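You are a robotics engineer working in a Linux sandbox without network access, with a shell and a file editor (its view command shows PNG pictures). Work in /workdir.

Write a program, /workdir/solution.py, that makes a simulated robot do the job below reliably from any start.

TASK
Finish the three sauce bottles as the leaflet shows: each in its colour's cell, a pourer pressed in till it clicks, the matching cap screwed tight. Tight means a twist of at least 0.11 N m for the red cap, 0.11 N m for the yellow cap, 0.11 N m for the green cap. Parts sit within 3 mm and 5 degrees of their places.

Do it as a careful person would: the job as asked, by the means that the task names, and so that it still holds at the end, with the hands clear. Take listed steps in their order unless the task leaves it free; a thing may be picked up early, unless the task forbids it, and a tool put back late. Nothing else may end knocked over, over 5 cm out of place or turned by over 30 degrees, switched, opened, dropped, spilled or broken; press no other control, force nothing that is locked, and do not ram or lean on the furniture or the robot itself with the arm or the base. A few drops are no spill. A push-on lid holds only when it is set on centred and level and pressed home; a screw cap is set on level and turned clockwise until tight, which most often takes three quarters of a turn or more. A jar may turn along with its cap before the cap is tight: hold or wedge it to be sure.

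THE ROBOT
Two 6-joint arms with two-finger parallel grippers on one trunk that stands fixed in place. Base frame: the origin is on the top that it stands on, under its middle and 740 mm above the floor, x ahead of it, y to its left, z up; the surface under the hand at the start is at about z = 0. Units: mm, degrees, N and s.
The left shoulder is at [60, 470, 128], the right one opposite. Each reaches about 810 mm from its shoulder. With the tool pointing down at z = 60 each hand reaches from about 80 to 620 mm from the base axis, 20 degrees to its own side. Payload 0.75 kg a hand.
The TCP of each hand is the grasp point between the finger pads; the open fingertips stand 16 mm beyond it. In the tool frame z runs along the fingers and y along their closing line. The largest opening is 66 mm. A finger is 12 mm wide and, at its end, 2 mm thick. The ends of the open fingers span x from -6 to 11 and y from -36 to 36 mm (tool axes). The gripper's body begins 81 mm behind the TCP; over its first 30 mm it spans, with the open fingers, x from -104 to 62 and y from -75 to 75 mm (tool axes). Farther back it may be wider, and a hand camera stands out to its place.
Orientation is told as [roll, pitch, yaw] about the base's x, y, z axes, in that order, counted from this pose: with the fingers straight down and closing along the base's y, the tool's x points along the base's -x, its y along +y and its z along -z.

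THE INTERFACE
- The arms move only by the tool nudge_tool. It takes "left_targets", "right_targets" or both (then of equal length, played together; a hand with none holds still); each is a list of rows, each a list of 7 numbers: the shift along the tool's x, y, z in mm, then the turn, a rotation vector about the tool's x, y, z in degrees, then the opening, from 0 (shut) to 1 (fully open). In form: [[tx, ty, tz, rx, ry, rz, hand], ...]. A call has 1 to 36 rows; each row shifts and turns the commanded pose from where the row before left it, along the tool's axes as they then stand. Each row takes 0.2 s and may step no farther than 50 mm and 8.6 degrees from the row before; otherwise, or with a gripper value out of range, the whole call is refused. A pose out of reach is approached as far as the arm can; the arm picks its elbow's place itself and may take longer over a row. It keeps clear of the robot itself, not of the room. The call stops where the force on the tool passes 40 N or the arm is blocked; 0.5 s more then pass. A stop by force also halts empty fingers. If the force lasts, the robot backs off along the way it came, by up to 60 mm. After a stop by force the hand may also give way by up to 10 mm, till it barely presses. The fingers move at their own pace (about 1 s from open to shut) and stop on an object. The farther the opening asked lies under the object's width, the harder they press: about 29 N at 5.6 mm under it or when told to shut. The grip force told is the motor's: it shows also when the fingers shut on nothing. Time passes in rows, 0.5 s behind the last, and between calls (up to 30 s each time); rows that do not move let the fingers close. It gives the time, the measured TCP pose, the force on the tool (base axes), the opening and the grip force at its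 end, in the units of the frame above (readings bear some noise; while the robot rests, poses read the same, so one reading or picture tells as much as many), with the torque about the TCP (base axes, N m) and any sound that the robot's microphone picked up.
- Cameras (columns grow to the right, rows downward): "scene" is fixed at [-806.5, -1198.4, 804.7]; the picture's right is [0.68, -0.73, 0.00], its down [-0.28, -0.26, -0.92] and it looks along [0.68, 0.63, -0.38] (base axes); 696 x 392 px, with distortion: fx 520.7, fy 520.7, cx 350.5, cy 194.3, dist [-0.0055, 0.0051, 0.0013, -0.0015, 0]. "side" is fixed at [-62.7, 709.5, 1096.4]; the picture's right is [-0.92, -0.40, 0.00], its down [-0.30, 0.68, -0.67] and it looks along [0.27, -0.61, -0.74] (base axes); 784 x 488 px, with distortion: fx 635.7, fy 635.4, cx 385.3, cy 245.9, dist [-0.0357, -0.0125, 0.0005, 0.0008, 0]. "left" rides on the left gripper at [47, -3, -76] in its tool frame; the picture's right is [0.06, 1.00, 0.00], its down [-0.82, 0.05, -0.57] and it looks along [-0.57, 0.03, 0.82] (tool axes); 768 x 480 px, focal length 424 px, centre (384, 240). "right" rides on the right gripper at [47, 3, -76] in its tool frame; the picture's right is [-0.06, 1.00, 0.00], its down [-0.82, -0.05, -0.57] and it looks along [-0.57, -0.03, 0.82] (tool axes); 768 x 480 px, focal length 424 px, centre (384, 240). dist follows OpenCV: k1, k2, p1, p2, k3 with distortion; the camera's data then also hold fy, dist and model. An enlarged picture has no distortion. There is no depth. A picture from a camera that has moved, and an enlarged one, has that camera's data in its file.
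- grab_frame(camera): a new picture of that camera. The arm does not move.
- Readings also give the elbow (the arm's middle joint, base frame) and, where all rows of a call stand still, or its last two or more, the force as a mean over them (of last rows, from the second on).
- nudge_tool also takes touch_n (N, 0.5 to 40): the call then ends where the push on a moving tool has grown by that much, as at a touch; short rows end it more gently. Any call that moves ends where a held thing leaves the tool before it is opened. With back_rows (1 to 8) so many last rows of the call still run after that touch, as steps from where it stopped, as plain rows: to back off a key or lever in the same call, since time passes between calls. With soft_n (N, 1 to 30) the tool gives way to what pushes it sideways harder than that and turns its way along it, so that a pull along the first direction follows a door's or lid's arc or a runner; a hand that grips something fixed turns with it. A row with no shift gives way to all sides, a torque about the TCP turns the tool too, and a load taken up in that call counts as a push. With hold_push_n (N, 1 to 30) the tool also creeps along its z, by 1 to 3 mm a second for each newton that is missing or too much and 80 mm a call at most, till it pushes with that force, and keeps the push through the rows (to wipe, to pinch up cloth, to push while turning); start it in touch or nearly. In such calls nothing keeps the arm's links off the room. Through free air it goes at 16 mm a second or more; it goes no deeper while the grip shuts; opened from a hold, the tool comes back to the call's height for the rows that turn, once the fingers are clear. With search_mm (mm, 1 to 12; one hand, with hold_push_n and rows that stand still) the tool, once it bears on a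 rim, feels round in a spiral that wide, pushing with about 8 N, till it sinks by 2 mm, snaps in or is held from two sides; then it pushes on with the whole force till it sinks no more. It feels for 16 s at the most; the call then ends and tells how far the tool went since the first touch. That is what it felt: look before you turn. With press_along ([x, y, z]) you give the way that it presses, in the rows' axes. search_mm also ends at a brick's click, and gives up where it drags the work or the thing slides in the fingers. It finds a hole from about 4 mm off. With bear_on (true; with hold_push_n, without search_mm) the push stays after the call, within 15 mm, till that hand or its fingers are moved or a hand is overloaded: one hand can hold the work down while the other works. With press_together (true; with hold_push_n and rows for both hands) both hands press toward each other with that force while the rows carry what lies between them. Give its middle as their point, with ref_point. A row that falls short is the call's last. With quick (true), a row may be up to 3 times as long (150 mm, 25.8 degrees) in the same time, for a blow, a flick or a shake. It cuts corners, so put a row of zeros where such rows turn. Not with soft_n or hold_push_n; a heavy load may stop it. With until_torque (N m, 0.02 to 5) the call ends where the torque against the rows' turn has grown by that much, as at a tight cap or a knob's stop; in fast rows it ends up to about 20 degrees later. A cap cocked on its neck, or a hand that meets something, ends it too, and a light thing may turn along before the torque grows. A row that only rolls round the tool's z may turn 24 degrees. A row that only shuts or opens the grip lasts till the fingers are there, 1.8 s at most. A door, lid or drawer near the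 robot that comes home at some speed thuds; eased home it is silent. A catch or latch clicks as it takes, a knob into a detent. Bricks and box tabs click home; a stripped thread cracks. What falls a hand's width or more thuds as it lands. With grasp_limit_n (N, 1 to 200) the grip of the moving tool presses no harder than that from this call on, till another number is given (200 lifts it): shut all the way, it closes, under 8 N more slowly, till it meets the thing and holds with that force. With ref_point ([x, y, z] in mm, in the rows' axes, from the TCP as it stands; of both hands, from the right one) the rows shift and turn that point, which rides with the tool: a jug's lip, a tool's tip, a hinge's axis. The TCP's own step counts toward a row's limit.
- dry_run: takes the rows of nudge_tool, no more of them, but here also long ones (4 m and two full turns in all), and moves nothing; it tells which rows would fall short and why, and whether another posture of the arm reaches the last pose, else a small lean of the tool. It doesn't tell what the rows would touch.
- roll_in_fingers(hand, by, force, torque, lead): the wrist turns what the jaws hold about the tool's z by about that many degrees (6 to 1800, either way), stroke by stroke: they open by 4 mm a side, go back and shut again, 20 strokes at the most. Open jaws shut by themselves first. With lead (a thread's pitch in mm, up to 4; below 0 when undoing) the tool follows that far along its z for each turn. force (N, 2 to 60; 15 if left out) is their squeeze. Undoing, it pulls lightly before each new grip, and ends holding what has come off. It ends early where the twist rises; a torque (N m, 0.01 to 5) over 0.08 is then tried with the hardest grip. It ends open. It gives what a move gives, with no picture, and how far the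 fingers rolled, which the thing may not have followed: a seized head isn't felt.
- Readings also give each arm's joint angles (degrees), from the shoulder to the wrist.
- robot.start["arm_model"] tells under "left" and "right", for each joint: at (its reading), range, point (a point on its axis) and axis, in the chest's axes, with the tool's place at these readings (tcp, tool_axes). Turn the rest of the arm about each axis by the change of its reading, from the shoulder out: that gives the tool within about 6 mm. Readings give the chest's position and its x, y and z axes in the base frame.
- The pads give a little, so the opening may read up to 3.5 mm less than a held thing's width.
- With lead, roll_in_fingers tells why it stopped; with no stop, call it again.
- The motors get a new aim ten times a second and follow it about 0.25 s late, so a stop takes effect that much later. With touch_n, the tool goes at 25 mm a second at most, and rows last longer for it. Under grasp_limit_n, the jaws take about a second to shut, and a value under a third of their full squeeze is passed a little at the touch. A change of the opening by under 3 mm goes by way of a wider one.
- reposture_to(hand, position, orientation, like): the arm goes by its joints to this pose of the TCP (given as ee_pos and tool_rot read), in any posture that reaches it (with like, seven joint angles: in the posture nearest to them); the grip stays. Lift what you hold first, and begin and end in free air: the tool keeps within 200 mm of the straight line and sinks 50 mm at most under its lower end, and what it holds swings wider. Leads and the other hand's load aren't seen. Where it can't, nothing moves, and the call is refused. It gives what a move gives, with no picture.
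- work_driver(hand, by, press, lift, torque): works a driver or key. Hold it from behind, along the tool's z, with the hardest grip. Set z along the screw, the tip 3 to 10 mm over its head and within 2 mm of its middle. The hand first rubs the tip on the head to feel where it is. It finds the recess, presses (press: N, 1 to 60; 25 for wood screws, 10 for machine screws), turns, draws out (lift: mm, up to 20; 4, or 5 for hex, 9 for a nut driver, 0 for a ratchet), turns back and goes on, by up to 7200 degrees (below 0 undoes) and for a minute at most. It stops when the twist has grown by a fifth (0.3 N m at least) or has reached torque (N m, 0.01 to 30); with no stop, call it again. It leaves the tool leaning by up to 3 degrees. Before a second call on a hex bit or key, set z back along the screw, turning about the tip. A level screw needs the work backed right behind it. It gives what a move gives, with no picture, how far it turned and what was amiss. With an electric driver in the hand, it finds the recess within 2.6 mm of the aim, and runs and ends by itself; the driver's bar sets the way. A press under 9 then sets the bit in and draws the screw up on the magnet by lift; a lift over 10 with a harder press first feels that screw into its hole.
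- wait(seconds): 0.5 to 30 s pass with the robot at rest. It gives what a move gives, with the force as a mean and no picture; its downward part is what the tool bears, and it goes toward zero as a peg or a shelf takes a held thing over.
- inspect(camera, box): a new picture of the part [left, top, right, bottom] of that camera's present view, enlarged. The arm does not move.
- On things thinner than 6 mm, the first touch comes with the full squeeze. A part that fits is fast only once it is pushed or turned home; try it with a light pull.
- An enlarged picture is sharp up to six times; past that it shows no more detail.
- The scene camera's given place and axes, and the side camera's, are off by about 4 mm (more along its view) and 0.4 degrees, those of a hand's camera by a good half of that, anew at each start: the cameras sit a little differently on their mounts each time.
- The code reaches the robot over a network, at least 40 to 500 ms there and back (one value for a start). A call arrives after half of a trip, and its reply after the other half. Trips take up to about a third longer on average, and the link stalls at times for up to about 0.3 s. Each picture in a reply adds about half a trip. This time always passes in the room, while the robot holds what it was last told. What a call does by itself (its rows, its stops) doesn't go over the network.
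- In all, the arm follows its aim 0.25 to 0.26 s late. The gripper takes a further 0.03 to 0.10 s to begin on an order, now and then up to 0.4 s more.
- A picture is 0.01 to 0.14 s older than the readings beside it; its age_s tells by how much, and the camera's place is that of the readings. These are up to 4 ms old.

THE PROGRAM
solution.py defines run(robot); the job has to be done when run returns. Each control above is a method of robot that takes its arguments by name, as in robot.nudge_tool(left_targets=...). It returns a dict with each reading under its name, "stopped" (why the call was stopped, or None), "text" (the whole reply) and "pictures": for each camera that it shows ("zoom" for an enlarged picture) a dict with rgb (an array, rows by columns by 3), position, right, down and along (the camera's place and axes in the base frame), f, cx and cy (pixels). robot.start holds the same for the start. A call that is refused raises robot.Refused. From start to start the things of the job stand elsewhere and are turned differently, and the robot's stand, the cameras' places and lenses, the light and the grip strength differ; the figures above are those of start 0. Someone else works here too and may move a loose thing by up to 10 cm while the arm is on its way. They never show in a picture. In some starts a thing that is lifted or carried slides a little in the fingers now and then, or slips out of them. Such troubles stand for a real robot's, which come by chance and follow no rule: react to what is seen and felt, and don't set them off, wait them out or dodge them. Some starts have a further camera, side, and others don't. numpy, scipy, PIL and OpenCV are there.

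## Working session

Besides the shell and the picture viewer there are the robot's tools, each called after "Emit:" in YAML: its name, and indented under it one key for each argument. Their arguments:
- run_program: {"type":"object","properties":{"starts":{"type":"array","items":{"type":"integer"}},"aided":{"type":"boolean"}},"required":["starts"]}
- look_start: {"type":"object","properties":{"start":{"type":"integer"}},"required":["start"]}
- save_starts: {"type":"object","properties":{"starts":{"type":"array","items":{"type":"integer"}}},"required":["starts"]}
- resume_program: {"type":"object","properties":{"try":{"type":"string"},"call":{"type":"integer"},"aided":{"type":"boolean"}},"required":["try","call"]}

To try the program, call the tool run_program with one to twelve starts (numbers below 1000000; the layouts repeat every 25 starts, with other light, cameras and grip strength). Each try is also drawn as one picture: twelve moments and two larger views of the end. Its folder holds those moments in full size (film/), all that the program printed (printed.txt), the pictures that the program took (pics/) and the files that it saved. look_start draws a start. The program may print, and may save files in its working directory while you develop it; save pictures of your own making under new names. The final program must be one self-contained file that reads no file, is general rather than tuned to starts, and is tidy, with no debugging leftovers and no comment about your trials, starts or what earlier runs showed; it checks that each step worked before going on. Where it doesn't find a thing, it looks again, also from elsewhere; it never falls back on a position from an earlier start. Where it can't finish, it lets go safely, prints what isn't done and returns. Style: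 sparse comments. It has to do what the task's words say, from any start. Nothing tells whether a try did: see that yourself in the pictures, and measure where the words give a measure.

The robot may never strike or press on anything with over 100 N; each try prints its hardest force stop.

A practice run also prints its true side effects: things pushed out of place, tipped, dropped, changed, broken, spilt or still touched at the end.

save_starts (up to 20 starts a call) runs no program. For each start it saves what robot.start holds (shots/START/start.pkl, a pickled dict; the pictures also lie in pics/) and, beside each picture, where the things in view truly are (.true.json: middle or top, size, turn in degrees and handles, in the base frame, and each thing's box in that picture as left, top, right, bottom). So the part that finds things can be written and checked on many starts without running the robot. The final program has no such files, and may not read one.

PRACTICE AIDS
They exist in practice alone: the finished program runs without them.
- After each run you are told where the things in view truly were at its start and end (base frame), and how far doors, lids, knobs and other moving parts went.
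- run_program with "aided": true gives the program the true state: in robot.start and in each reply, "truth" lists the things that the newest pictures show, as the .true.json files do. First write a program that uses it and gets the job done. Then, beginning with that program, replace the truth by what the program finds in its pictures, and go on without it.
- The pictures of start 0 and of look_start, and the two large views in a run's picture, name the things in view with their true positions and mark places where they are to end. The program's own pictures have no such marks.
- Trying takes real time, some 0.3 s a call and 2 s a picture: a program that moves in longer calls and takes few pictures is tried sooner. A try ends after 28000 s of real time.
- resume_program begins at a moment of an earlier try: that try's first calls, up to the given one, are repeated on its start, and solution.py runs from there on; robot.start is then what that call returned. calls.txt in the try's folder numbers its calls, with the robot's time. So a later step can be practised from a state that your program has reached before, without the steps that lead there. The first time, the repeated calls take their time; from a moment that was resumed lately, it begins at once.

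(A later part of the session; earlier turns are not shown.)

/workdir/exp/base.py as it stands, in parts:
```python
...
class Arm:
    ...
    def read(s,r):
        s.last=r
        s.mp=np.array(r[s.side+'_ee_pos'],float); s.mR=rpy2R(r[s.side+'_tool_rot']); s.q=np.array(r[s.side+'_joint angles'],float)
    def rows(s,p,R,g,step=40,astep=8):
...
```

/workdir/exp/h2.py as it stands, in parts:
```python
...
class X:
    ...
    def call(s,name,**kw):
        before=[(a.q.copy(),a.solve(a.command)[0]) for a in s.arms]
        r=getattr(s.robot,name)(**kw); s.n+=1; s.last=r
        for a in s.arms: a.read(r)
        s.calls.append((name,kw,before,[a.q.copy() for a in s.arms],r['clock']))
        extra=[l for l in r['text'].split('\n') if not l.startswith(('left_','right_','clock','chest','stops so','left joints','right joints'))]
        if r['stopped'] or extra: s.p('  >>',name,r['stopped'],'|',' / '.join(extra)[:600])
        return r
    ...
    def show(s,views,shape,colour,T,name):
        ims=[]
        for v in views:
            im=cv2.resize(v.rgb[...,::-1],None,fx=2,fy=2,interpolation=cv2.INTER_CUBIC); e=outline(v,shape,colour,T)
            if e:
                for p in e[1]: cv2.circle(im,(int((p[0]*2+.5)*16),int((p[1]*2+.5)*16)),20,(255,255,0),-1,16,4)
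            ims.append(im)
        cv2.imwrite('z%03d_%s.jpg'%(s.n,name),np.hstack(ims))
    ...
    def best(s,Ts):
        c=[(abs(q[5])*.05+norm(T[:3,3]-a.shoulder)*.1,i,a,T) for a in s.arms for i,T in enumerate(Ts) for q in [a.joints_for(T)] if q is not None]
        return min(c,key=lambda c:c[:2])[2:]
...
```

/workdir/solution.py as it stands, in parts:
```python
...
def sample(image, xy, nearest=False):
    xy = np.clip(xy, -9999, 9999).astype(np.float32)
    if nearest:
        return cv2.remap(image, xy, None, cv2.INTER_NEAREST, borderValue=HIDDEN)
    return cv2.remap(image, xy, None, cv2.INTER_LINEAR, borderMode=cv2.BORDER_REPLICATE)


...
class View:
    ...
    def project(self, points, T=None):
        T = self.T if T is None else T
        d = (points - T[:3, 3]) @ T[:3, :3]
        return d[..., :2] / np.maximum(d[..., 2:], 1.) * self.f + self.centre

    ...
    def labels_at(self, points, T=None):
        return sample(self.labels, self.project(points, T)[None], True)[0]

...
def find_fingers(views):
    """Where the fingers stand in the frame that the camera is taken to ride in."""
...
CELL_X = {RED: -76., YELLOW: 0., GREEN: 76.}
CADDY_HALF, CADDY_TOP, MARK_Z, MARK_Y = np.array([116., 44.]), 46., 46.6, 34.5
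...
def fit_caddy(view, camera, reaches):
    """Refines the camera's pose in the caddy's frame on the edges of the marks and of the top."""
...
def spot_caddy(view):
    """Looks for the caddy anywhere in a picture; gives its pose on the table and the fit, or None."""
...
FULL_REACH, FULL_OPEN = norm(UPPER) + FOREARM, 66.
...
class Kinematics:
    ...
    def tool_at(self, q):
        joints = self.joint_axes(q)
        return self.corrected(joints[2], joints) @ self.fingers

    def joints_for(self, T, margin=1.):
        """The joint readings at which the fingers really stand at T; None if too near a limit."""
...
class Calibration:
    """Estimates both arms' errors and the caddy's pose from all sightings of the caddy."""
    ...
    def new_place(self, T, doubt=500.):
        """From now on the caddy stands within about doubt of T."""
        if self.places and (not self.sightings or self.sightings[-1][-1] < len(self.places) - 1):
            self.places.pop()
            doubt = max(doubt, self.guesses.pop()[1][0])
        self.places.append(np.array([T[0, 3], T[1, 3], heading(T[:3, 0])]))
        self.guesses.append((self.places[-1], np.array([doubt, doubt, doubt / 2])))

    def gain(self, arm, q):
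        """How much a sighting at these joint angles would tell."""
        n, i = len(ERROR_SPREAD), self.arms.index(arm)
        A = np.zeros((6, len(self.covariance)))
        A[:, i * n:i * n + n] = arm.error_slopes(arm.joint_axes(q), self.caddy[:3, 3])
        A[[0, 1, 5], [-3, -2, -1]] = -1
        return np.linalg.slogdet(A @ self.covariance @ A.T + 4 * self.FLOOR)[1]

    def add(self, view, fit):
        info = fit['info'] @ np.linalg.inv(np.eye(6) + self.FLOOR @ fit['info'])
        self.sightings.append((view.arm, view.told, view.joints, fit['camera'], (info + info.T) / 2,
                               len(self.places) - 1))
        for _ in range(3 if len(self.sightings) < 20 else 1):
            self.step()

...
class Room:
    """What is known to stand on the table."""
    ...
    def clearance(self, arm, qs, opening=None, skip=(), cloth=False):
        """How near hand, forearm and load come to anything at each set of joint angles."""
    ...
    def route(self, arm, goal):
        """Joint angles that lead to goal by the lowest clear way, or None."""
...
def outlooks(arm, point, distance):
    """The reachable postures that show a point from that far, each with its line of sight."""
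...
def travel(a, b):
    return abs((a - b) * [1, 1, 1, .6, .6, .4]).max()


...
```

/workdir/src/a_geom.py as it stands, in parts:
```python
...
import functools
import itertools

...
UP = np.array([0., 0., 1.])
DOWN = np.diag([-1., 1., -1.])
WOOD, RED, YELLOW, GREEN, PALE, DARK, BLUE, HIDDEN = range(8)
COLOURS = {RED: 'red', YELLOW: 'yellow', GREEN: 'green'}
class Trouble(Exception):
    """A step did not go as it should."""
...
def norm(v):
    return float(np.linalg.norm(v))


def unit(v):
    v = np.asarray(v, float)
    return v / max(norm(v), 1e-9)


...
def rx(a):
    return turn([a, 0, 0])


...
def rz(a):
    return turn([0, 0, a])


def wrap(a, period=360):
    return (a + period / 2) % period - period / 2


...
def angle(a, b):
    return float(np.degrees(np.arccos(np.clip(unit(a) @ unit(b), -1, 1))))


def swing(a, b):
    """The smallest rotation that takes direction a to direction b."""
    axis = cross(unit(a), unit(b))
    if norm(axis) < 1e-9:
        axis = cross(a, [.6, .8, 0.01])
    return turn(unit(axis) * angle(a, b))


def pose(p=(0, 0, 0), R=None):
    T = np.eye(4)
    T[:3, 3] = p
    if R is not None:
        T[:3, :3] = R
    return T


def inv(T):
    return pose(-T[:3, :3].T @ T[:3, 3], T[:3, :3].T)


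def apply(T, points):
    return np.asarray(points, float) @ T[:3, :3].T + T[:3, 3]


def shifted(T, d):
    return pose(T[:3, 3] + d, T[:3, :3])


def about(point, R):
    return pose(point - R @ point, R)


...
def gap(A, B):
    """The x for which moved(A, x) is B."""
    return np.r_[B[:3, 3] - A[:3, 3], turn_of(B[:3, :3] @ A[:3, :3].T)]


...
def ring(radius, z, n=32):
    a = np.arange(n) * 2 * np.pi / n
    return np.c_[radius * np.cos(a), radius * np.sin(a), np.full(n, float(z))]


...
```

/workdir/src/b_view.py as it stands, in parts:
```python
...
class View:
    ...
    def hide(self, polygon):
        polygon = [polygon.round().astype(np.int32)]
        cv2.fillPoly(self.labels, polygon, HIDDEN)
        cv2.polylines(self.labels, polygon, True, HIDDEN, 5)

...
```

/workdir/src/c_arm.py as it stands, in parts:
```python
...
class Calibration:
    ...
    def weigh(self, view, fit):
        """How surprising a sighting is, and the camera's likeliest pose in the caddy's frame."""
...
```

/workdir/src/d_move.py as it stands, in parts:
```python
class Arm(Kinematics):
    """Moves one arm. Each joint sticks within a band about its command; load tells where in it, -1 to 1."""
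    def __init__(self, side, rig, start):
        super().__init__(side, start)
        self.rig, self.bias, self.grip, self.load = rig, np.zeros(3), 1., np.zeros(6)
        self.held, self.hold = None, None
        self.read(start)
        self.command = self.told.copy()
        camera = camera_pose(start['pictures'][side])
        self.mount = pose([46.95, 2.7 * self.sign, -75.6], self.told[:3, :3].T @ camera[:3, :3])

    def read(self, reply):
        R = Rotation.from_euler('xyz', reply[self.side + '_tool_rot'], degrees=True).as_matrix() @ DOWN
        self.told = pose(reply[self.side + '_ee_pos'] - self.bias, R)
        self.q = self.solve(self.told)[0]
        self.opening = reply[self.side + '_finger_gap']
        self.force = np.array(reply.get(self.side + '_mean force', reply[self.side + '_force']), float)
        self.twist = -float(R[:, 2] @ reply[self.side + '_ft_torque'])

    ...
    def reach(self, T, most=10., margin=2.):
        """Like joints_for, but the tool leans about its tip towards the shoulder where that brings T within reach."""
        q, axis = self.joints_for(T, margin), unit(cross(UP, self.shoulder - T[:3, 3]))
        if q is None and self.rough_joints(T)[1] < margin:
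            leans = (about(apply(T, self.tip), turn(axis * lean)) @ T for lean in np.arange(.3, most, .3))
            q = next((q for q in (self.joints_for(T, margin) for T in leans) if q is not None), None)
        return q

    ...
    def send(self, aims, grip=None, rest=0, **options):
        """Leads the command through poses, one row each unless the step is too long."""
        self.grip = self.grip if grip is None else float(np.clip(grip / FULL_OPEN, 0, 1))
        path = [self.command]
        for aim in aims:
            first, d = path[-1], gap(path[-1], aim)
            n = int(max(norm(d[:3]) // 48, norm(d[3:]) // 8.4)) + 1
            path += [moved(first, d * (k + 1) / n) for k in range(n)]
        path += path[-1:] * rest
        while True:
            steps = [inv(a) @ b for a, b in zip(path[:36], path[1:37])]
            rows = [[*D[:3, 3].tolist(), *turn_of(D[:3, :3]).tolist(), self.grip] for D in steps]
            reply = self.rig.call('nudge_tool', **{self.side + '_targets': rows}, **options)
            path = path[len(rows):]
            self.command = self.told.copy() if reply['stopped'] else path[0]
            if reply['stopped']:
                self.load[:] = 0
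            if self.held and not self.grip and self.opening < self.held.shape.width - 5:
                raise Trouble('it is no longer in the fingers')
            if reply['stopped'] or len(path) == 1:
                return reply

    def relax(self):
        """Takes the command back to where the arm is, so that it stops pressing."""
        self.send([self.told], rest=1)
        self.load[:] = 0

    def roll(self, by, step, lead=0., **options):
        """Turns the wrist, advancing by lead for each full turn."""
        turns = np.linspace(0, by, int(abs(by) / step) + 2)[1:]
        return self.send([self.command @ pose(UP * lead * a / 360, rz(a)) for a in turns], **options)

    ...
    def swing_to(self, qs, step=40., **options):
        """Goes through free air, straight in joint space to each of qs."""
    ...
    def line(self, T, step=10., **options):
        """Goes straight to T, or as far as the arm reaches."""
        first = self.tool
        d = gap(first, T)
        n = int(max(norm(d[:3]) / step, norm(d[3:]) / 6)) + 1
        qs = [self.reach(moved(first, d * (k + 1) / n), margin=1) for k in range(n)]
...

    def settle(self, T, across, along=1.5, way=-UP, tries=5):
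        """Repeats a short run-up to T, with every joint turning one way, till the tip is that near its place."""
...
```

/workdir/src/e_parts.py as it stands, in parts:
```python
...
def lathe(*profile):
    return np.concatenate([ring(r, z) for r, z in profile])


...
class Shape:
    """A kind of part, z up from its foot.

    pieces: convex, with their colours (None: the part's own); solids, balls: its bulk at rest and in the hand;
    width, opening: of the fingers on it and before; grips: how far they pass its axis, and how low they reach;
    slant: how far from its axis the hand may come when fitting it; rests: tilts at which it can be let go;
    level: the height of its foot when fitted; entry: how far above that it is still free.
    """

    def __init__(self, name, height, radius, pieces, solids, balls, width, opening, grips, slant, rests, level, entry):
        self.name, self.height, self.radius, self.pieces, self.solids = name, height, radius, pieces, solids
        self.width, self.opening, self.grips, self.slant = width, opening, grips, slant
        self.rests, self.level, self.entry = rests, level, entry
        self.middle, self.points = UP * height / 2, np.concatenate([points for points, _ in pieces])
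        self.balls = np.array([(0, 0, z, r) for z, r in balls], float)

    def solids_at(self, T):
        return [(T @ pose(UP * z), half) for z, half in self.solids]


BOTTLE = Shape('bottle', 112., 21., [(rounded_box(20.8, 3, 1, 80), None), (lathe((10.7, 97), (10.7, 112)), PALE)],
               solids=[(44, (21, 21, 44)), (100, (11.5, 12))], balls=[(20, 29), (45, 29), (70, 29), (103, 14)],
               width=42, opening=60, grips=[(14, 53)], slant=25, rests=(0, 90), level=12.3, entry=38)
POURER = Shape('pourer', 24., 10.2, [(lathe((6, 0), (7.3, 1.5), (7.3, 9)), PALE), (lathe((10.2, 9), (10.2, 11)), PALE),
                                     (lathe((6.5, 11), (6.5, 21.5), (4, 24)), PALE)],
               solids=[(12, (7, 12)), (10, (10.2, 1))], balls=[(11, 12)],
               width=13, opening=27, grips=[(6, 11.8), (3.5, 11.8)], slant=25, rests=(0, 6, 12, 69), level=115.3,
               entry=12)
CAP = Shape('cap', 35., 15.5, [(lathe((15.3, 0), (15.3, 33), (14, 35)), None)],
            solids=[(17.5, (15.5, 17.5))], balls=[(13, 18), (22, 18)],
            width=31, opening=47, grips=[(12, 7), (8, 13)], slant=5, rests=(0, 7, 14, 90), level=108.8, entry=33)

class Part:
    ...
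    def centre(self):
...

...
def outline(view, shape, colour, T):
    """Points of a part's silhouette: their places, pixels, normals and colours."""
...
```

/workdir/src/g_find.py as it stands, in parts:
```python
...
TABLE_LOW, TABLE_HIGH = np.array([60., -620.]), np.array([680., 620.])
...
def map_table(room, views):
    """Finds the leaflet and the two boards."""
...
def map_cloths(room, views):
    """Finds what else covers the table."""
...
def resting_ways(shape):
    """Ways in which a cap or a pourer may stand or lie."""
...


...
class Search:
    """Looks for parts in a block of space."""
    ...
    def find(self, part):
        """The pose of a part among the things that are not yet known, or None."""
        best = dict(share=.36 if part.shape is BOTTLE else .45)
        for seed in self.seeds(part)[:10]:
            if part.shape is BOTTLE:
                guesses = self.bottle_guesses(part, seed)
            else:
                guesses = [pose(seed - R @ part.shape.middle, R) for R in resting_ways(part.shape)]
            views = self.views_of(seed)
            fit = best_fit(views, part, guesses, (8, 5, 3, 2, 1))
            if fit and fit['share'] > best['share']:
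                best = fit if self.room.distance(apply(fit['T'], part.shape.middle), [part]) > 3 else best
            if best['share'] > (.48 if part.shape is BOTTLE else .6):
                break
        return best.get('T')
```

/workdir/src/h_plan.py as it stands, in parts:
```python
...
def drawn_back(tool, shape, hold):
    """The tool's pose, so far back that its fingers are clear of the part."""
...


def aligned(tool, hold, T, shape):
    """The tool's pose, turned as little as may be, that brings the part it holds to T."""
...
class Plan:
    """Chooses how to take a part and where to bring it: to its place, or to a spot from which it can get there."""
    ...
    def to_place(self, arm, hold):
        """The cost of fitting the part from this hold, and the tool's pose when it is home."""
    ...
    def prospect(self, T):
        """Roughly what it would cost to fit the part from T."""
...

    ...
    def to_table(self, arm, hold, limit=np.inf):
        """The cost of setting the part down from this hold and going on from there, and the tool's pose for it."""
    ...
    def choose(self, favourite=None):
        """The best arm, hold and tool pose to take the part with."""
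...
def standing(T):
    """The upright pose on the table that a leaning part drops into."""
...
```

```bash
cd /workdir && cat > src/i_rig.py <<'E'
# ---------------------------------------------------------------- looking about

SURVEY = [(330, 430), (210, 170), (420, 170)]


def levelled(T):
    """Takes a pose that is all but upright to be so."""
    return pose(T[:3, 3], swing(T[:3, 2], UP) @ T[:3, :3]) if angle(T[:3, 2], UP) < 4.5 else T


def flipped(T, shape):
    return T @ about(shape.middle, rx(180))


def hollowness(view, T):
    """How much darker than its rim the foot of a cap is; None if it doesn't show."""
    rim, inside = apply(T, ring(13.6, 0)), apply(T, lathe((3, 0), (6, 0), (9, 0)))
    if unit(view.T[:3, 3] - T[:3, 3]) @ T[:3, 2] > -.35 or (view.labels_at(rim) == HIDDEN).mean() > .2:
        return None
    rim, inside = [sample(view.rgb, view.project(P)[None])[0].max(1) + 10. for P in (rim, inside)]
    return float(np.log(np.median(rim) / np.percentile(inside, 30)))


class Rig:
    """Both arms, and what their cameras show."""

    def __init__(self, robot):
        self.robot, self.room, self.clicked, self.surveys = robot, Room(), False, 0
        self.arms = [Arm(side, self, robot.start) for side in ('left', 'right')]
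        self.calibration, self.parked = Calibration(self.arms), []

    def call(self, name, **arguments):
        reply = getattr(self.robot, name)(**arguments)
        for arm in self.arms:
            arm.read(reply)
        self.clicked |= bool(re.search('heard:.*(snap|click)', reply['text']))
        return reply

    def move(self, arm, q, **options):
        vias = None if q is None else self.room.route(arm, q)
        if vias is None:
            raise Trouble('no clear way')
        if arm.swing_to(vias, rest=1, **options)['stopped']:
            raise Trouble('stopped on the way')

    def park(self, arm):
        if arm not in self.parked:
            self.move(arm, arm.joints_for(pose([230, -430 * arm.sign, 280], DOWN)), grip=FULL_OPEN)
            self.parked.append(arm)

    def go(self, arm, q, **options):
        """Takes an arm to joint angles, with the other one out of the way."""
        self.park(self.arms[arm is self.arms[0]])
        self.parked = [other for other in self.parked if other is not arm]
        self.move(arm, q, **options)

    def look(self, arm):
        view = arm.look()
        if arm.held:
            self.watch_hold(arm, view)
        self.watch_caddy(view)
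        return view

    def watch_hold(self, arm, view):
        """Measures how the part sits in the fingers, and hides it in the picture."""
        part, axes = arm.held, np.kron(np.eye(2), view.tool[:3, :3])
        fits = [fit_part([view], part, view.tool @ arm.hold, axes * spread, reaches, .5) for spread, reaches in
                (((.8, .4, .6, .4, 1.2, .6), (2, 1.5, 1, 1)), ((3, .4, 6, .4, 10, .6), (8, 6, 4, 3, 2, 1, 1)))]
        kept, slid = [fit['share'] if fit else 0 for fit in fits]
        if max(kept, slid) > .3:
            arm.hold = inv(view.tool) @ fits[int(slid > kept + .12)]['T']
        for points, _ in part.shape.pieces:
            view.hide(cv2.convexHull(view.project(apply(view.tool @ arm.hold, points)).astype(np.float32)))

    def watch_caddy(self, view):
        """Notes where the picture shows the caddy, and learns the arm's errors from it."""
        found, calibration = spot_caddy(view), self.calibration
        fit = calibration.places and fit_caddy(view, inv(calibration.caddy) @ view.T, (12, 8, 4, 2, 2))
        if found and (not fit or found[1]['count'] > fit['count'] - 5):
            fit = found[1]
            if not calibration.places or calibration.weigh(view, fit)[0] > 40:
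                calibration.new_place(found[0])
                calibration.add(view, fit)
            elif not view.arm.held:
                calibration.add(view, fit)
            self.room.caddy = calibration.caddy
            view.place()
        if fit and fit['marks'] >= 24 and fit['share'] > .7:
            surprise, camera = calibration.weigh(view, fit)
            view.over_caddy = camera if surprise < 40 else None

    def caddy_in(self, view):
        """The caddy's pose as it is seen from a view."""
        return self.room.caddy if view.over_caddy is None else view.T @ inv(view.over_caddy)

    def visit(self, arm, point, distance, merit, floor):
        """Takes a picture of a point from the clear posture of most merit; None if there is none."""
        for scale in (1, 1.3, 1.7):
            options = sorted(outlooks(arm, point, distance * scale), key=lambda option: -merit(*option))
            for q, _ in options:
                if (arm.tool_at(q)[2, 3] > floor and self.room.clearance(arm, [q])[0] > 30
                        and self.room.route(arm, q) is not None):
                    self.go(arm, q, grip=None if arm.held else FULL_OPEN)
                    return self.look(arm)
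        return None

    def inspect(self, arm, point, distance, count, floor=0):
        """Pictures of a point from different sides."""
        views = []

        def merit(q, sight):
            apart = min([45] + [angle(sight, point - view.T[:3, 3]) for view in views])
            return apart - .15 * travel(q, arm.q) - max(angle(sight, -UP) - 28, 0)

        for _ in range(count):
            views += filter(None, [self.visit(arm, point, distance, merit, floor)])
        for view in views:
            view.place()
        return views

    def calibrate(self, arm):
        """Looks at the caddy from the postures that tell most about an arm's errors."""
        tried = []

        def merit(q, _):
            apart = min([25] + [travel(q, other) for other in tried])
            return self.calibration.gain(arm, q) - .02 * travel(q, arm.q) + .3 * apart

        while len(tried) < 4 or len(tried) < 11 and sum(s[0] is arm for s in self.calibration.sightings) < 7:
            self.visit(arm, self.room.caddy[:3, 3] + UP * CADDY_TOP, (300, 250)[len(tried) % 2], merit, 170)
            tried.append(arm.q)

    def survey(self):
        """Looks over the whole table, each time from other places, and finds all that is loose on it."""
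        room, views, offset = self.room, [], rz(140 * self.surveys)[:, 0] * 50 * bool(self.surveys)
        for arm in sorted(self.arms, key=lambda arm: abs(arm.tool[1, 3]), reverse=True):
            own = [view for x, y in SURVEY for view in self.inspect(arm, offset + (x, -arm.sign * y, 0), 400, 3, 170)]
            if not self.surveys and len(own) > 3:
                arm.fingers = find_fingers(own)
            views += own
        self.surveys += 1
        if room.caddy is None:
            raise Trouble('the caddy was not found')
        for arm in sorted(self.arms, key=lambda arm: arm in self.parked):
            if sum(s[0] is arm for s in self.calibration.sightings) < 7 or room.seen is None:
                self.calibrate(arm)
        for view in views:
            view.place()
        map_table(room, views)
        search, loose = Search(room, views, TABLE_LOW, TABLE_HIGH), [part for part in room.parts if part.seat is None]
        for part in loose:
            part.loose = None
        for part in loose:
            part.loose = search.find(part)
        map_cloths(room, views)

    def find_again(self, part, near):
        """Looks for a part about the place where it was lost, and then everywhere."""
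        part.loose = part.seat = None
        if near is not None:
            near = np.clip(near * [1, 1, 0], [150, -500, 0], [520, 500, 0])
            views = self.inspect(self.arms[int(near[1] < 0)], near, 340, 4, 150)
            part.loose = Search(self.room, views, near[:2] - 170, near[:2] + 170).find(part)
        if part.loose is None:
            self.survey()
        if part.loose is None:
            raise Trouble('not found')

    def examine(self, arm, part):
        """Measures a loose part from close by; gives the pictures."""
        shape, before = part.shape, part.centre
        views = self.inspect(arm, before + UP * 8, 160 + .7 * shape.height, 3, 100 + before[2])
        guesses = [part.T, flipped(part.T, shape)]
        if shape is not BOTTLE:
            guesses += [pose(before - R @ shape.middle, R) for R in resting_ways(shape)]
        fit = best_fit(views, part, guesses, (8, 5, 3, 2, 1, 1))
        if not fit or fit['share'] < shape.sure:
            self.find_again(part, before)
            raise Trouble('it is not where it was')
        part.loose = fit['T']
        if shape is CAP:
            part.loose = self.open_end_first(arm, part, views)
        return views

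    def open_end_first(self, arm, part, views):
        """A cap's pose, with its foot at the open end."""
        ends = [part.T, flipped(part.T, CAP)]
        for _ in range(3):
            shown = [[h for h in (hollowness(view, T) for view in views) if h is not None] for T in ends]
            if any(shown):
                foot, top = [np.mean(values) if values else HOLLOW for values in shown]
                return ends[int(top > foot)]
            views += filter(None, [self.visit(arm, part.centre, 190, lambda q, sight: abs(sight @ part.T[:3, 2]), 80)])
        raise Trouble('its open end does not show')


E
cat > src/j_job.py <<'E'
# ---------------------------------------------------------------- the job

LEAD, TIGHT = 3.3, .19


class Job(Rig):
    """Fits the parts one by one; stacks holds what is finished in each cell, from the bottle up."""

    def __init__(self, robot):
        super().__init__(robot)
        self.stacks = {colour: [] for colour in COLOURS}

    def seat(self, shape, colour):
        """Where a part belongs, in the caddy's frame."""
        stack = self.stacks[colour]
        x, y, _ = apply(stack[-1].seat, UP * stack[-1].shape.height) if stack else (CELL_X[colour], 0, 0)
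        return pose([x, y, shape.level])

    def plan(self, part, colour):
        return Plan(self.room, self.arms, part, self.room.caddy @ self.seat(part.shape, colour), self.stacks[colour])

    def take(self, arm, part, hold, tool, views):
        """Closes the fingers on a part, after a last look from just before it."""
        shape, way = part.shape, tool[:3, 2]
        self.go(arm, arm.reach(drawn_back(tool, shape, hold.T) @ pose(-UP * 12)), grip=hold.opening)
        views = views + [self.look(arm)]
        for view in views:
            view.place()
        fit = fit_part(views, part, part.T, (2, 2, 2, 3, 3, 3), (3, 2, 1, 1))
        if not fit or fit['last'] < .25:
            raise Trouble('it is not before the fingers')
        tool = aligned(tool, hold.T, levelled(fit['T']), shape)
        arm.settle(drawn_back(tool, shape, hold.T), .5 + shape.width / 50, 3, way)
        arm.line(tool, 5)
        if norm(gap(arm.tool, tool)[:3]) > 4.5:
            raise Trouble('the fingers did not get round it')
        reached = inv(arm.tool) @ tool
        arm.send([], grip=0, rest=3)
        if not -4 < arm.opening - hold.width < 1.2 + hold.width / 40:
            raise Trouble('the fingers did not close on it as they should')
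        arm.held, arm.hold, arm.width = part, shifted(hold.T, reached[:3, 3] * [1, 0, 1]), hold.width

    def let_go(self, arm):
        """Opens the fingers and draws them back."""
        shape, hold = arm.held.shape, arm.hold
        arm.relax()
        arm.held = None
        arm.send([], grip=arm.opening + shape.opening - shape.width, rest=2)
        arm.line(drawn_back(arm.tool, shape, hold), 6)

    def set_down(self, arm, tool):
        """Sets the held part on the table."""
        part = arm.held
        T = tool @ arm.hold
        self.go(arm, arm.reach(shifted(tool, UP * 30)))
        self.look(arm)
        tool = aligned(tool, arm.hold, T, part.shape)
        arm.line(shifted(tool, UP * 6), 6)
        arm.line(shifted(tool, -UP * 2.5), 1.5, rest=1)
        T = arm.tool @ arm.hold
        part.loose = standing(T) if T[2, 2] > .7 else T
        self.let_go(arm)

    def sight_place(self, part, colour, views):
        """Where the held part must go, by the latest pictures."""
        caddy, stack = self.caddy_in(views[-1]), self.stacks[colour]
        if not stack:
            return None if views[-1].over_caddy is None else caddy @ self.seat(BOTTLE, colour)
        fit = fit_part(views, stack[-1], caddy @ stack[-1].seat, (1, 1, .3, .3, .3, 2), (3, 2, 1, 1))
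        if not fit or fit['last'] < .25:
            return None
        place = caddy @ self.seat(part.shape, colour)
        return shifted(place, (apply(fit['T'], UP * stack[-1].shape.height) - place[:3, 3]) * [1, 1, 0])

    def line_up(self, arm, colour, tool):
        """Brings the held part to just over its place; gives the tool's pose for when it is home."""
        part, views, place = arm.held, [], None
        shape, home = part.shape, self.room.caddy @ self.seat(part.shape, colour)
        for height, aside in ((65, 25), (25, 12)):
            self.go(arm, arm.reach(shifted(tool, UP * (shape.entry + height) - tool[:3, 0] * aside), 25))
            views.append(self.look(arm))
            seen = self.sight_place(part, colour, views)
            place = place if seen is None else seen
        if place is None or norm(gap(home, place)[:3]) > 15:
            raise Trouble('its place is not where it was')
        for _ in range(3):
            hold = arm.hold
            if shape is CAP and (angle(hold[:3, 2], -UP) > 6 or norm(hold[:2, 3]) > 3):
                raise Trouble('it sits askew in the fingers')
            tool = aligned(tool, pose(hold[:3, 3], DOWN) if shape is CAP else hold, place, shape)
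            arm.settle(shifted(tool, UP * shape.entry), .6)
            self.look(arm)
            if norm(arm.hold[:3, 3] - hold[:3, 3]) < 1.2:
                return tool
        raise Trouble('it keeps sliding in the fingers')

    def lower(self, arm, tool, height, step=2.):
        """Lowers the tool to a height over a pose; tells by how much it stays above that pose."""
        arm.line(shifted(tool, UP * height), step, rest=1)
        return apply(arm.tool, arm.tip)[2] - apply(tool, arm.tip)[2]

    def enter(self, arm, colour, tool):
        """Gets the held part over the rim of its place."""
        shape = arm.held.shape
        aim, passed = {BOTTLE: (24, 29), POURER: (3, 6.5), CAP: (8, 13)}[shape]
        for _ in range(3):
            tool = self.line_up(arm, colour, tool)
            if self.lower(arm, tool, aim) < passed or self.lower(arm, tool, aim - 2) < passed:
                return tool
            arm.relax()
            arm.line(shifted(tool, UP * (shape.entry + 15)), 5)
        raise Trouble('it does not go in')

    def press(self, arm):
        """Pushes the held pourer down till it clicks."""
        light = arm.force[2]
        for _ in range(16):
            if self.clicked or arm.force[2] - light > 28:
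                break
            if arm.send([shifted(arm.command, -UP * 2.5)], rest=1)['stopped']:
                break
        return self.clicked

    def stroke(self, arm, colour):
        """The angles between which the wrist is free to roll."""
        rolls = np.arange(-165, 166, 10.)
        free = self.room.clearance(arm, [np.r_[arm.q[:5], roll] for roll in rolls], CAP.opening, self.stacks[colour])
        runs = ndimage.label(free > min(7, free.max() - 1))[0]
        return rolls[runs == runs[np.argmin(abs(rolls - arm.q[5]) + 999 * (runs == 0))]][[0, -1]]

    def screw(self, arm, colour):
        """Turns the held cap, stroke by stroke, till the twist has risen well over that of running it down."""
        arm.send([shifted(arm.command, -UP * d) for d in (2, 4, 6)])
        (low, high), idle, turned = self.stroke(arm, colour), [], 0
        while turned < 1500:
            if arm.q[5] > high - 30:
                arm.send([], grip=CAP.opening - 5, rest=2)
                arm.roll(low - arm.q[5], 8)
                idle.append(-arm.twist)
                arm.send([], grip=0, rest=3)
            before = arm.q[5]
            stopped = arm.roll(min(high - 10 - before, 90), 5, LEAD, until_torque=.1)['stopped']
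            turned += max(arm.q[5] - before, 10)
            if not stopped and arm.twist < np.median(idle or [.1]) + .08:
                idle.append(arm.twist)
                continue
            for _ in range(8):
                arm.roll(1.5, 1, rest=1)
                if arm.twist > np.median(idle or [.1]) + TIGHT:
                    return True
        return False

    def fasten(self, arm, colour, tool):
        """Takes the held part home from within the rim, and lets go; tells whether that was felt to work."""
        part = arm.held
        if part.shape is BOTTLE:
            home = self.lower(arm, tool, -2, 3) < 4
        else:
            home = self.press(arm) if part.shape is POURER else self.screw(arm, colour)
        part.seat = inv(self.room.caddy) @ arm.tool @ arm.hold
        self.let_go(arm)
        self.calibration.new_place(self.room.caddy, 1.5)
        return home

    def check(self, arm, part, colour):
        """Looks whether a part is in its place; gives how far it is off, and the pictures."""
        shape, seat = part.shape, self.seat(part.shape, colour)
        views = self.inspect(arm, apply(self.room.caddy @ seat, UP * shape.height * .8), 170 + shape.height / 3, 3, 165)
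        caddy = self.caddy_in(views[-1])
        fits = [fit_part(views, part, caddy @ shifted(seat, UP * up), (2, 2, 4, 3, 3, 5), (5, 3, 2, 1, 1))
                for up in (0, 6, 12)]
        fit = max(filter(None, fits), key=lambda fit: fit['share'], default=None)
        if not fit or fit['share'] < .3:
            self.find_again(part, caddy[:3, 3])
            raise Trouble('it is not in its place')
        part.seat = inv(caddy) @ fit['T']
        return gap(seat, part.seat), views

    def advance(self, part, colour):
        """One grasp: fits a part, or brings it to where the next grasp can. True once it is fitted."""
        shape = part.shape
        if part.T is None:
            self.find_again(part, None)
        arm = self.plan(part, colour).choose()[0]
        views = self.examine(arm, part)
        plan = self.plan(part, colour)
        taker, hold, tool = plan.choose(arm)
        if taker is not arm:
            return False
        self.take(arm, part, hold, tool, views)
        arm.line(shifted(arm.tool, UP * 30), 5)
        self.look(arm)
        hold = hold._replace(T=arm.hold)
        tool = plan.to_place(arm, hold)[1]
        if tool is None:
            self.put_away(arm, plan, hold)
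            return False
        self.clicked = False
        felt = self.fasten(arm, colour, self.enter(arm, colour, tool))
        off, _ = self.check(arm, part, colour)
        return felt and norm(off[:3]) < 3 and norm(off[3:5]) < 5

    def put_away(self, arm, plan, hold):
        tool = plan.to_table(arm, hold)[1]
        if tool is None:
            raise Trouble('no room to set it down')
        self.set_down(arm, tool)

    def finish(self, part, colour):
        for _ in range(6):
            if self.advance(part, colour):
                self.stacks[colour].append(part)
                return True
        return False

    def next_part(self, shape, colours):
        """Of the parts of a kind that are still to do, the one that looks easiest, and its cell."""
        pairs = [(part, colour) for colour in colours for part in self.room.parts
                 if part.shape is shape and part.colour in (colour, PALE) and part not in sum(self.stacks.values(), [])]
        return min(pairs, key=lambda pair: np.inf if pair[0].T is None else self.plan(*pair).prospect(pair[0].T))

    def work(self):
        self.survey()
        for level, shape in enumerate((BOTTLE, POURER, CAP)):
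            colours = [colour for colour, stack in self.stacks.items() if len(stack) == level]
            while colours:
                part, colour = self.next_part(shape, colours)
                self.finish(part, colour)
                colours.remove(colour)
        for arm in self.arms:
            self.park(arm)


def run(robot):
    Job(robot).work()
E
sed -i 's/^import itertools$/import itertools\nimport re/' src/a_geom.py
python3 - <<'E'
def sub(f,a,b,n=1):
    s=open(f).read(); assert s.count(a)>=1,(f,a); open(f,'w').write(s.replace(a,b) if n==0 else s.replace(a,b,n))
sub('src/e_parts.py','slant, rests, level, entry):','slant, rests, level, entry,\n                 sure):')
sub('src/e_parts.py','self.rests, self.level, self.entry = rests, level, entry','self.rests, self.level, self.entry, self.sure = rests, level, entry, sure')
sub('src/e_parts.py','how far above that it is still free.\n','how far above that it is still free;\n    sure: the share of its edges that must show for it to count as seen.\n')
sub('src/e_parts.py','entry=38)','entry=38, sure=.36)')
sub('src/e_parts.py','entry=12)','entry=12, sure=.45)')
sub('src/e_parts.py','entry=33)','entry=33, sure=.45)')
sub('src/g_find.py','dict(share=.36 if part.shape is BOTTLE else .45)','dict(share=part.shape.sure)')
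sub('src/g_find.py',"if best['share'] > (.48 if part.shape is BOTTLE else .6):","if best['share'] > 1.33 * part.shape.sure:")
sub('src/i_rig.py','SURVEY = [(330, 430), (210, 170), (420, 170)]','SURVEY, HOLLOW = [(330, 430), (210, 170), (420, 170)], .15')
sub('src/d_move.py','self.held, self.hold = None, None','self.held, self.hold, self.width = None, None, 0')
sub('src/d_move.py','self.opening < self.held.shape.width - 5','self.opening < self.width - 5')
E
cat > dev/wrap.py <<'E'


# ================= development wrapper (not part of the final program)
import pickle as _pk, time as _tm, traceback as _tb, os as _os
np.set_printoptions(linewidth=250, suppress=True, precision=1)
class _D: n=0; txt=None; clock=0; truth={}; t0=_tm.process_time(); quiet=0; replies=[]; job=None
def _p(*a):
    if _D.txt is None: _D.txt=open('out.txt','w')
    print('%4d %5.0f'%(_D.n,_D.clock),*a,file=_D.txt,flush=True)
class _Robot:
    def __init__(s,r): s.r=r; s.start=r.start; s.Refused=r.Refused; s.note(r.start); _D.replies.append(('start',{},s.strip(r.start)))
    def strip(s,r):
        r=dict(r); r['pictures']={k:{a:b for a,b in p.items() if a!='rgb'} for k,p in r.get('pictures',{}).items()}; return r
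    def note(s,r):
        for t in r.get('truth') or []:
            n=t['name']
            if any(w in n for w in('bottle','cap','caddy','pourer','leaflet')):
                c=np.array(t['centre']); L=_D.truth.setdefault(n,[])
                if 'pourer' in n:
                    if not any(norm(c-o)<2.5 for o in L[-12:]): L.append(c); _p('      truth',n,t['centre'],t['tilt'])
                elif not L or norm(c-L[-1])>2.5: L.append(c); _p('      truth',n,t['centre'],t['yaw'],t['tilt'])
    def __getattr__(s,name):
        f=getattr(s.r,name)
        def g(**kw):
            r=f(**kw); _D.n+=1; _D.clock=r.get('clock',_D.clock); s.note(r); _D.replies.append((name,kw,s.strip(r)))
            if name=='nudge_tool':
                side='left' if 'left_targets' in kw else 'right'
                extra=[l for l in r['text'].split('\n') if not l.startswith(('left','right','clock','chest','stops so'))]
                _p('    .',side[0],len(kw[side+'_targets']),np.array(r[side+'_ee_pos']),'g',r[side+'_finger_gap'],'F',np.array(r[side+'_force']),'tz',r[side+'_ft_torque'][2],'q6',r[side+'_joint angles'][6],*(['>>',r['stopped'],' / '.join(extra)[:300]] if r['stopped'] or extra else []))
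            return r
        return g
def _fmt(a):
    if isinstance(a,Arm): return a.side
    if isinstance(a,Part): return str(a)+('' if a.T is None else '%s t%d'%(a.centre.round(),angle(a.T[:3,2],UP)))
    if isinstance(a,Hold): return 'hold(slant %d w %d %s)'%(a.slant,a.width,a.T[:3,3])
    if isinstance(a,np.ndarray) and a.shape==(4,4): return 'T%s z%s'%(a[:3,3],(a[:3,2]*100).round())
    if isinstance(a,(list,tuple)): return '['+' '.join(map(_fmt,a))+']'
    if isinstance(a,View): return 'v%d'%a.n
    if isinstance(a,float): return '%.2f'%a
    if callable(a) or isinstance(a,Plan): return ''
    return str(a)
def _trace(cls,name,enter=True,quiet=False):
    if not hasattr(cls,name): return
    f=getattr(cls,name)
    def g(self,*a,**k):
        if enter: _p('>',name,*map(_fmt,a))
        _D.quiet+=quiet; t=_tm.process_time()
        try: r=f(self,*a,**k)
        except Trouble as e: _p('! ',name,'TROUBLE',e); raise
        finally: _D.quiet-=quiet
        t=_tm.process_time()-t
        if r is not None: _p('<',name,_fmt(r),'cpu %.0f'%t if t>3 else '')
        return r
    setattr(cls,name,g)
def _draw(views,part,T,tag):
    ims=[]
    for v in views[-4:]:
        im=v.rgb[...,::-1].copy(); e=outline(v,part.shape,part.colour,T)
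        if e:
            for p in e[1]: cv2.circle(im,(int(p[0]*16),int(p[1]*16)),16,(255,255,0),-1,16,4)
        cv2.putText(im,'%d'%v.n,(5,25),0,.8,(255,255,255),2); ims.append(im)
    cv2.imwrite('z%04d_%s.jpg'%(_D.n,tag),np.hstack(ims))
_fit0,_best0,_look0,_watch0,_caddy0,_hol0,_settle0=fit_part,best_fit,Arm.look,Rig.watch_hold,Rig.watch_caddy,hollowness,Arm.settle
def fit_part(views,part,T,*a,**k):
    f=_fit0(views,part,T,*a,**k)
    if not _D.quiet:
        held=views[-1].arm.held is part
        if f:
            d=gap(T,f['T']); d=np.kron(np.eye(2),views[-1].tool[:3,:3].T)@d if held else d
            _p('   fit','held' if held else '',part,len(views),'share %.2f last %.2f'%(f['share'],f['last']),d)
            if not held: _draw(views,part,f['T'],part.shape.name)
        else: _p('   fit',part,'NONE')
    return f
def best_fit(views,part,guesses,reaches):
    _D.quiet+=1; f=_best0(views,part,guesses,reaches); _D.quiet-=1
    if not _D.quiet:
        _p('   best',part,f and ('%.2f'%f['share'],gap(guesses[0],f['T']),_fmt(f['T'])))
        if f: _draw(views,part,f['T'],'best')
    return f
def _look(self):
    v=_look0(self); v.n=_D.n; return v
def _watch(self,arm,view):
    _watch0(self,arm,view); _p('   hold',_fmt(arm.hold)); 
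    keep=view.labels; _draw([view],arm.held,view.tool@arm.hold,'held')
def _caddy(self,view):
    c=self.calibration; before=c.places and c.caddy; T=view.T; n=len(c.places); m=len(c.sightings); _caddy0(self,view)
    if view.over_caddy is not None or len(c.sightings)>m:
        _p('   caddy',view.arm.side,'NEW PLACE' if len(c.places)>n else '','added' if len(c.sightings)>m else 'local',gap(before@pose(UP*46),T@inv(view.over_caddy)@pose(UP*46)) if n and view.over_caddy is not None else '')
def hollowness(view,T):
    h=_hol0(view,T)
    if h is not None: _p('   hollow',view.n,'%.2f'%h,_fmt(T))
    return h
def _settle(self,T,*a,**k):
    n=_D.n; r=_settle0(self,T,*a,**k); _p('   settle',r,_D.n-n,gap(T,self.tool)); return r
Arm.look,Rig.watch_hold,Rig.watch_caddy,Arm.settle=_look,_watch,_caddy,_settle
for _n in 'survey calibrate find_again examine take let_go set_down line_up enter press screw fasten check advance finish recover square park stroke'.split(): _trace(Job,_n)
for _n in 'sight_place lower next_part'.split(): _trace(Job,_n,False)
for _n in 'choose'.split(): _trace(Plan,_n,False)
_trace(Search,'find',True,True)
_run0=run
def run(robot):
    init=Job.__init__
    def keep(self,r): _D.job=self; init(self,r)
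    Job.__init__=keep
    try: _run0(_Robot(robot))
    except Exception: _p('CRASH',_tb.format_exc()); print(_tb.format_exc()[-600:])
    j=_D.job; _p('END',{COLOURS[c]:len(s) for c,s in j.stacks.items()},'cpu %.0f'%(_tm.process_time()-_D.t0)); print('END',[len(s) for s in j.stacks.values()],_D.n,'calls')
    _pk.dump(_D.replies,open('replies.pkl','wb'))
E
cat > mk.sh <<'E'
#!/bin/bash
cd /workdir; if [ "$1" = final ]; then cat src/*.py > solution.py; else cat src/*.py dev/wrap.py > solution.py; fi; python3 -m py_compile solution.py && wc -l solution.py
E
chmod +x mk.sh; ./mk.sh; ls dev; python3 -m pyflakes solution.py 2>&1 | head
```

```text
1918 solution.py
wrap.py
python3.13: No module named pyflakes
```

Emit:
run_program:
  starts: [4,20]
  aided: true

```text
start 4: the program ran to its end; ended at 449 s after 229 calls; force stops 0; side effects: none; picture: runs/011_start4/film.png
truly, at the start (base frame, mm): marble caddy middle [261.0, -10.0, 23.0], turned -159.0 degrees; red sauce bottle middle [347.0, 141.0, 56.0], turned -119.0 degrees; yellow sauce bottle middle [249.0, 340.0, 66.0], turned -62.0 degrees; green sauce bottle middle [158.0, 241.0, 56.0], turned -30.0 degrees; white pourer middle [441.0, 22.0, 12.0], turned 136.0 degrees; red cap middle [382.0, -323.0, 18.0], turned -7.0 degrees; white pourer middle [427.0, 116.0, 12.0], turned -168.0 degrees; yellow cap middle [239.0, -286.0, 18.0], turned -90.0 degrees; white pourer middle [283.0, -142.0, 22.0], turned 72.0 degrees; green cap middle [515.0, -191.0, 18.0], turned 139.0 degrees; cap board middle [340.0, -190.0, 10.0], turned -90.0 degrees; pepper sauce leaflet middle [594.0, 84.0, 133.0], turned -85.0 degrees; bottle board middle [339.0, 304.0, 5.0], turned -91.0 degrees
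truly, at the end (base frame, mm): marble caddy middle [261.0, -10.0, 23.0], turned -159.0 degrees; red sauce bottle middle [333.0, 17.0, 68.0], turned -160.0 degrees; yellow sauce bottle middle [261.0, -10.0, 68.0], turned 22.0 degrees; green sauce bottle middle [190.0, -36.0, 68.0], turned -69.0 degrees; white pourer middle [441.0, 22.0, 12.0], turned 136.0 degrees; red cap middle [382.0, -323.0, 18.0], turned -7.0 degrees; white pourer middle [261.0, -10.0, 127.0], turned 166.0 degrees; yellow cap middle [239.0, -286.0, 18.0], turned -90.0 degrees; white pourer middle [283.0, -142.0, 22.0], turned 72.0 degrees; green cap middle [515.0, -191.0, 18.0], turned 139.0 degrees; cap board middle [340.0, -190.0, 10.0], turned -90.0 degrees; bottle board middle [339.0, 304.0, 5.0], turned -91.0 degrees; blue dish cloth middle [331.0, -472.0, 19.0]; red napkin middle [351.0, 610.0, 13.0]
truly, parts that move: white praline box back wall turns from 90 (shut) to 0 (open) degrees: -0 at the start, -0 to -0 on the way, -0 at the end
8, in g
    try: r=f(self,*a,**k)
           ~^^^^^^^^^^^^^
  File "solution.py", line 1775, in advance
    off, _ = self.check(arm, part, colour)
             ~~~~~~~~~~^^^^^^^^^^^^^^^^^^^
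  File "solution.py", line 1858, in g
    try: r=f(self,*a,**k)
           ~^^^^^^^^^^^^^
  File "solution.py", line 1749, in check
    self.find_again(part, caddy[:3, 3])
    ~~~~~~~~~~~~~~~^^^^^^^^^^^^^^^^^^^^
  File "solution.py", line 1858, in g
    try: r=f(self,*a,**k)
           ~^^^^^^^^^^^^^
  File "solution.py", line 1546, in find_again
    raise Trouble('not found')
<run_path>.Trouble: not found

END [1, 1, 1] 229 calls

start 20: the program ran to its end; ended at 173 s after 74 calls; force stops 0; side effects: sauce bottle green is still touched; picture: runs/011_start20/film.png
truly, at the start (base frame, mm): marble caddy middle [282.0, -74.0, 23.0], turned 92.0 degrees; red sauce bottle middle [401.0, 308.0, 56.0], turned 93.0 degrees; yellow sauce bottle middle [388.0, 112.0, 56.0], turned -79.0 degrees; green sauce bottle middle [183.0, 253.0, 56.0], turned 32.0 degrees; white pourer middle [174.0, -116.0, 12.0], turned 51.0 degrees; red cap middle [433.0, -25.0, 18.0], turned 154.0 degrees; white pourer middle [402.0, -396.0, 12.0], turned -45.0 degrees; yellow cap middle [302.0, -403.0, 18.0], turned -144.0 degrees; white pourer middle [294.0, -289.0, 22.0], turned 171.0 degrees; green cap middle [188.0, -18.0, 18.0], turned -61.0 degrees; red napkin middle [351.0, 509.0, 13.0]; cap board middle [340.0, -290.0, 10.0], turned -90.0 degrees; bottle board middle [348.0, 210.0, 5.0], turned -88.0 degrees; blue dish cloth middle [331.0, -572.0, 19.0]
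truly, at the end (base frame, mm): marble caddy middle [282.0, -74.0, 23.0], turned 92.0 degrees; red sauce bottle middle [401.0, 308.0, 56.0], turned 93.0 degrees; yellow sauce bottle middle [388.0, 112.0, 56.0], turned -79.0 degrees; green sauce bottle middle [277.0, -6.0, 121.0], turned 2.0 degrees; white pourer middle [174.0, -116.0, 12.0], turned 51.0 degrees; red cap middle [433.0, -25.0, 18.0], turned 154.0 degrees; white pourer middle [402.0, -396.0, 12.0], turned -45.0 degrees; yellow cap middle [302.0, -403.0, 18.0], turned -144.0 degrees; white pourer middle [294.0, -289.0, 22.0], turned 171.0 degrees; green cap middle [188.0, -18.0, 18.0], turned -61.0 degrees; bottle board middle [348.0, 210.0, 5.0], turned -88.0 degrees; blue dish cloth middle [331.0, -572.0, 19.0]; cap board middle [340.0, -290.0, 10.0], turned -90.0 degrees; pepper sauce leaflet middle [604.0, -38.0, 133.0], turned -93.0 degrees
truly, parts that move: door lever turns from 0 (shut) to 40 (open) degrees: -0 at the start, -0 to -0 on the way, -0 at the end
^^^^^^^^^^^^
  File "solution.py", line 1774, in advance
    felt = self.fasten(arm, colour, self.enter(arm, colour, tool))
                                    ~~~~~~~~~~^^^^^^^^^^^^^^^^^^^
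  File "solution.py", line 1858, in g
    try: r=f(self,*a,**k)
           ~^^^^^^^^^^^^^
  File "solution.py", line 1682, in enter
    tool = self.line_up(arm, colour, tool)
  File "solution.py", line 1858, in g
    try: r=f(self,*a,**k)
           ~^^^^^^^^^^^^^
  File "solution.py", line 1660, in line_up
    raise Trouble('its place is not where it was')
<run_path>.Trouble: its place is not where it was

END [0, 0, 0] 74 calls
```

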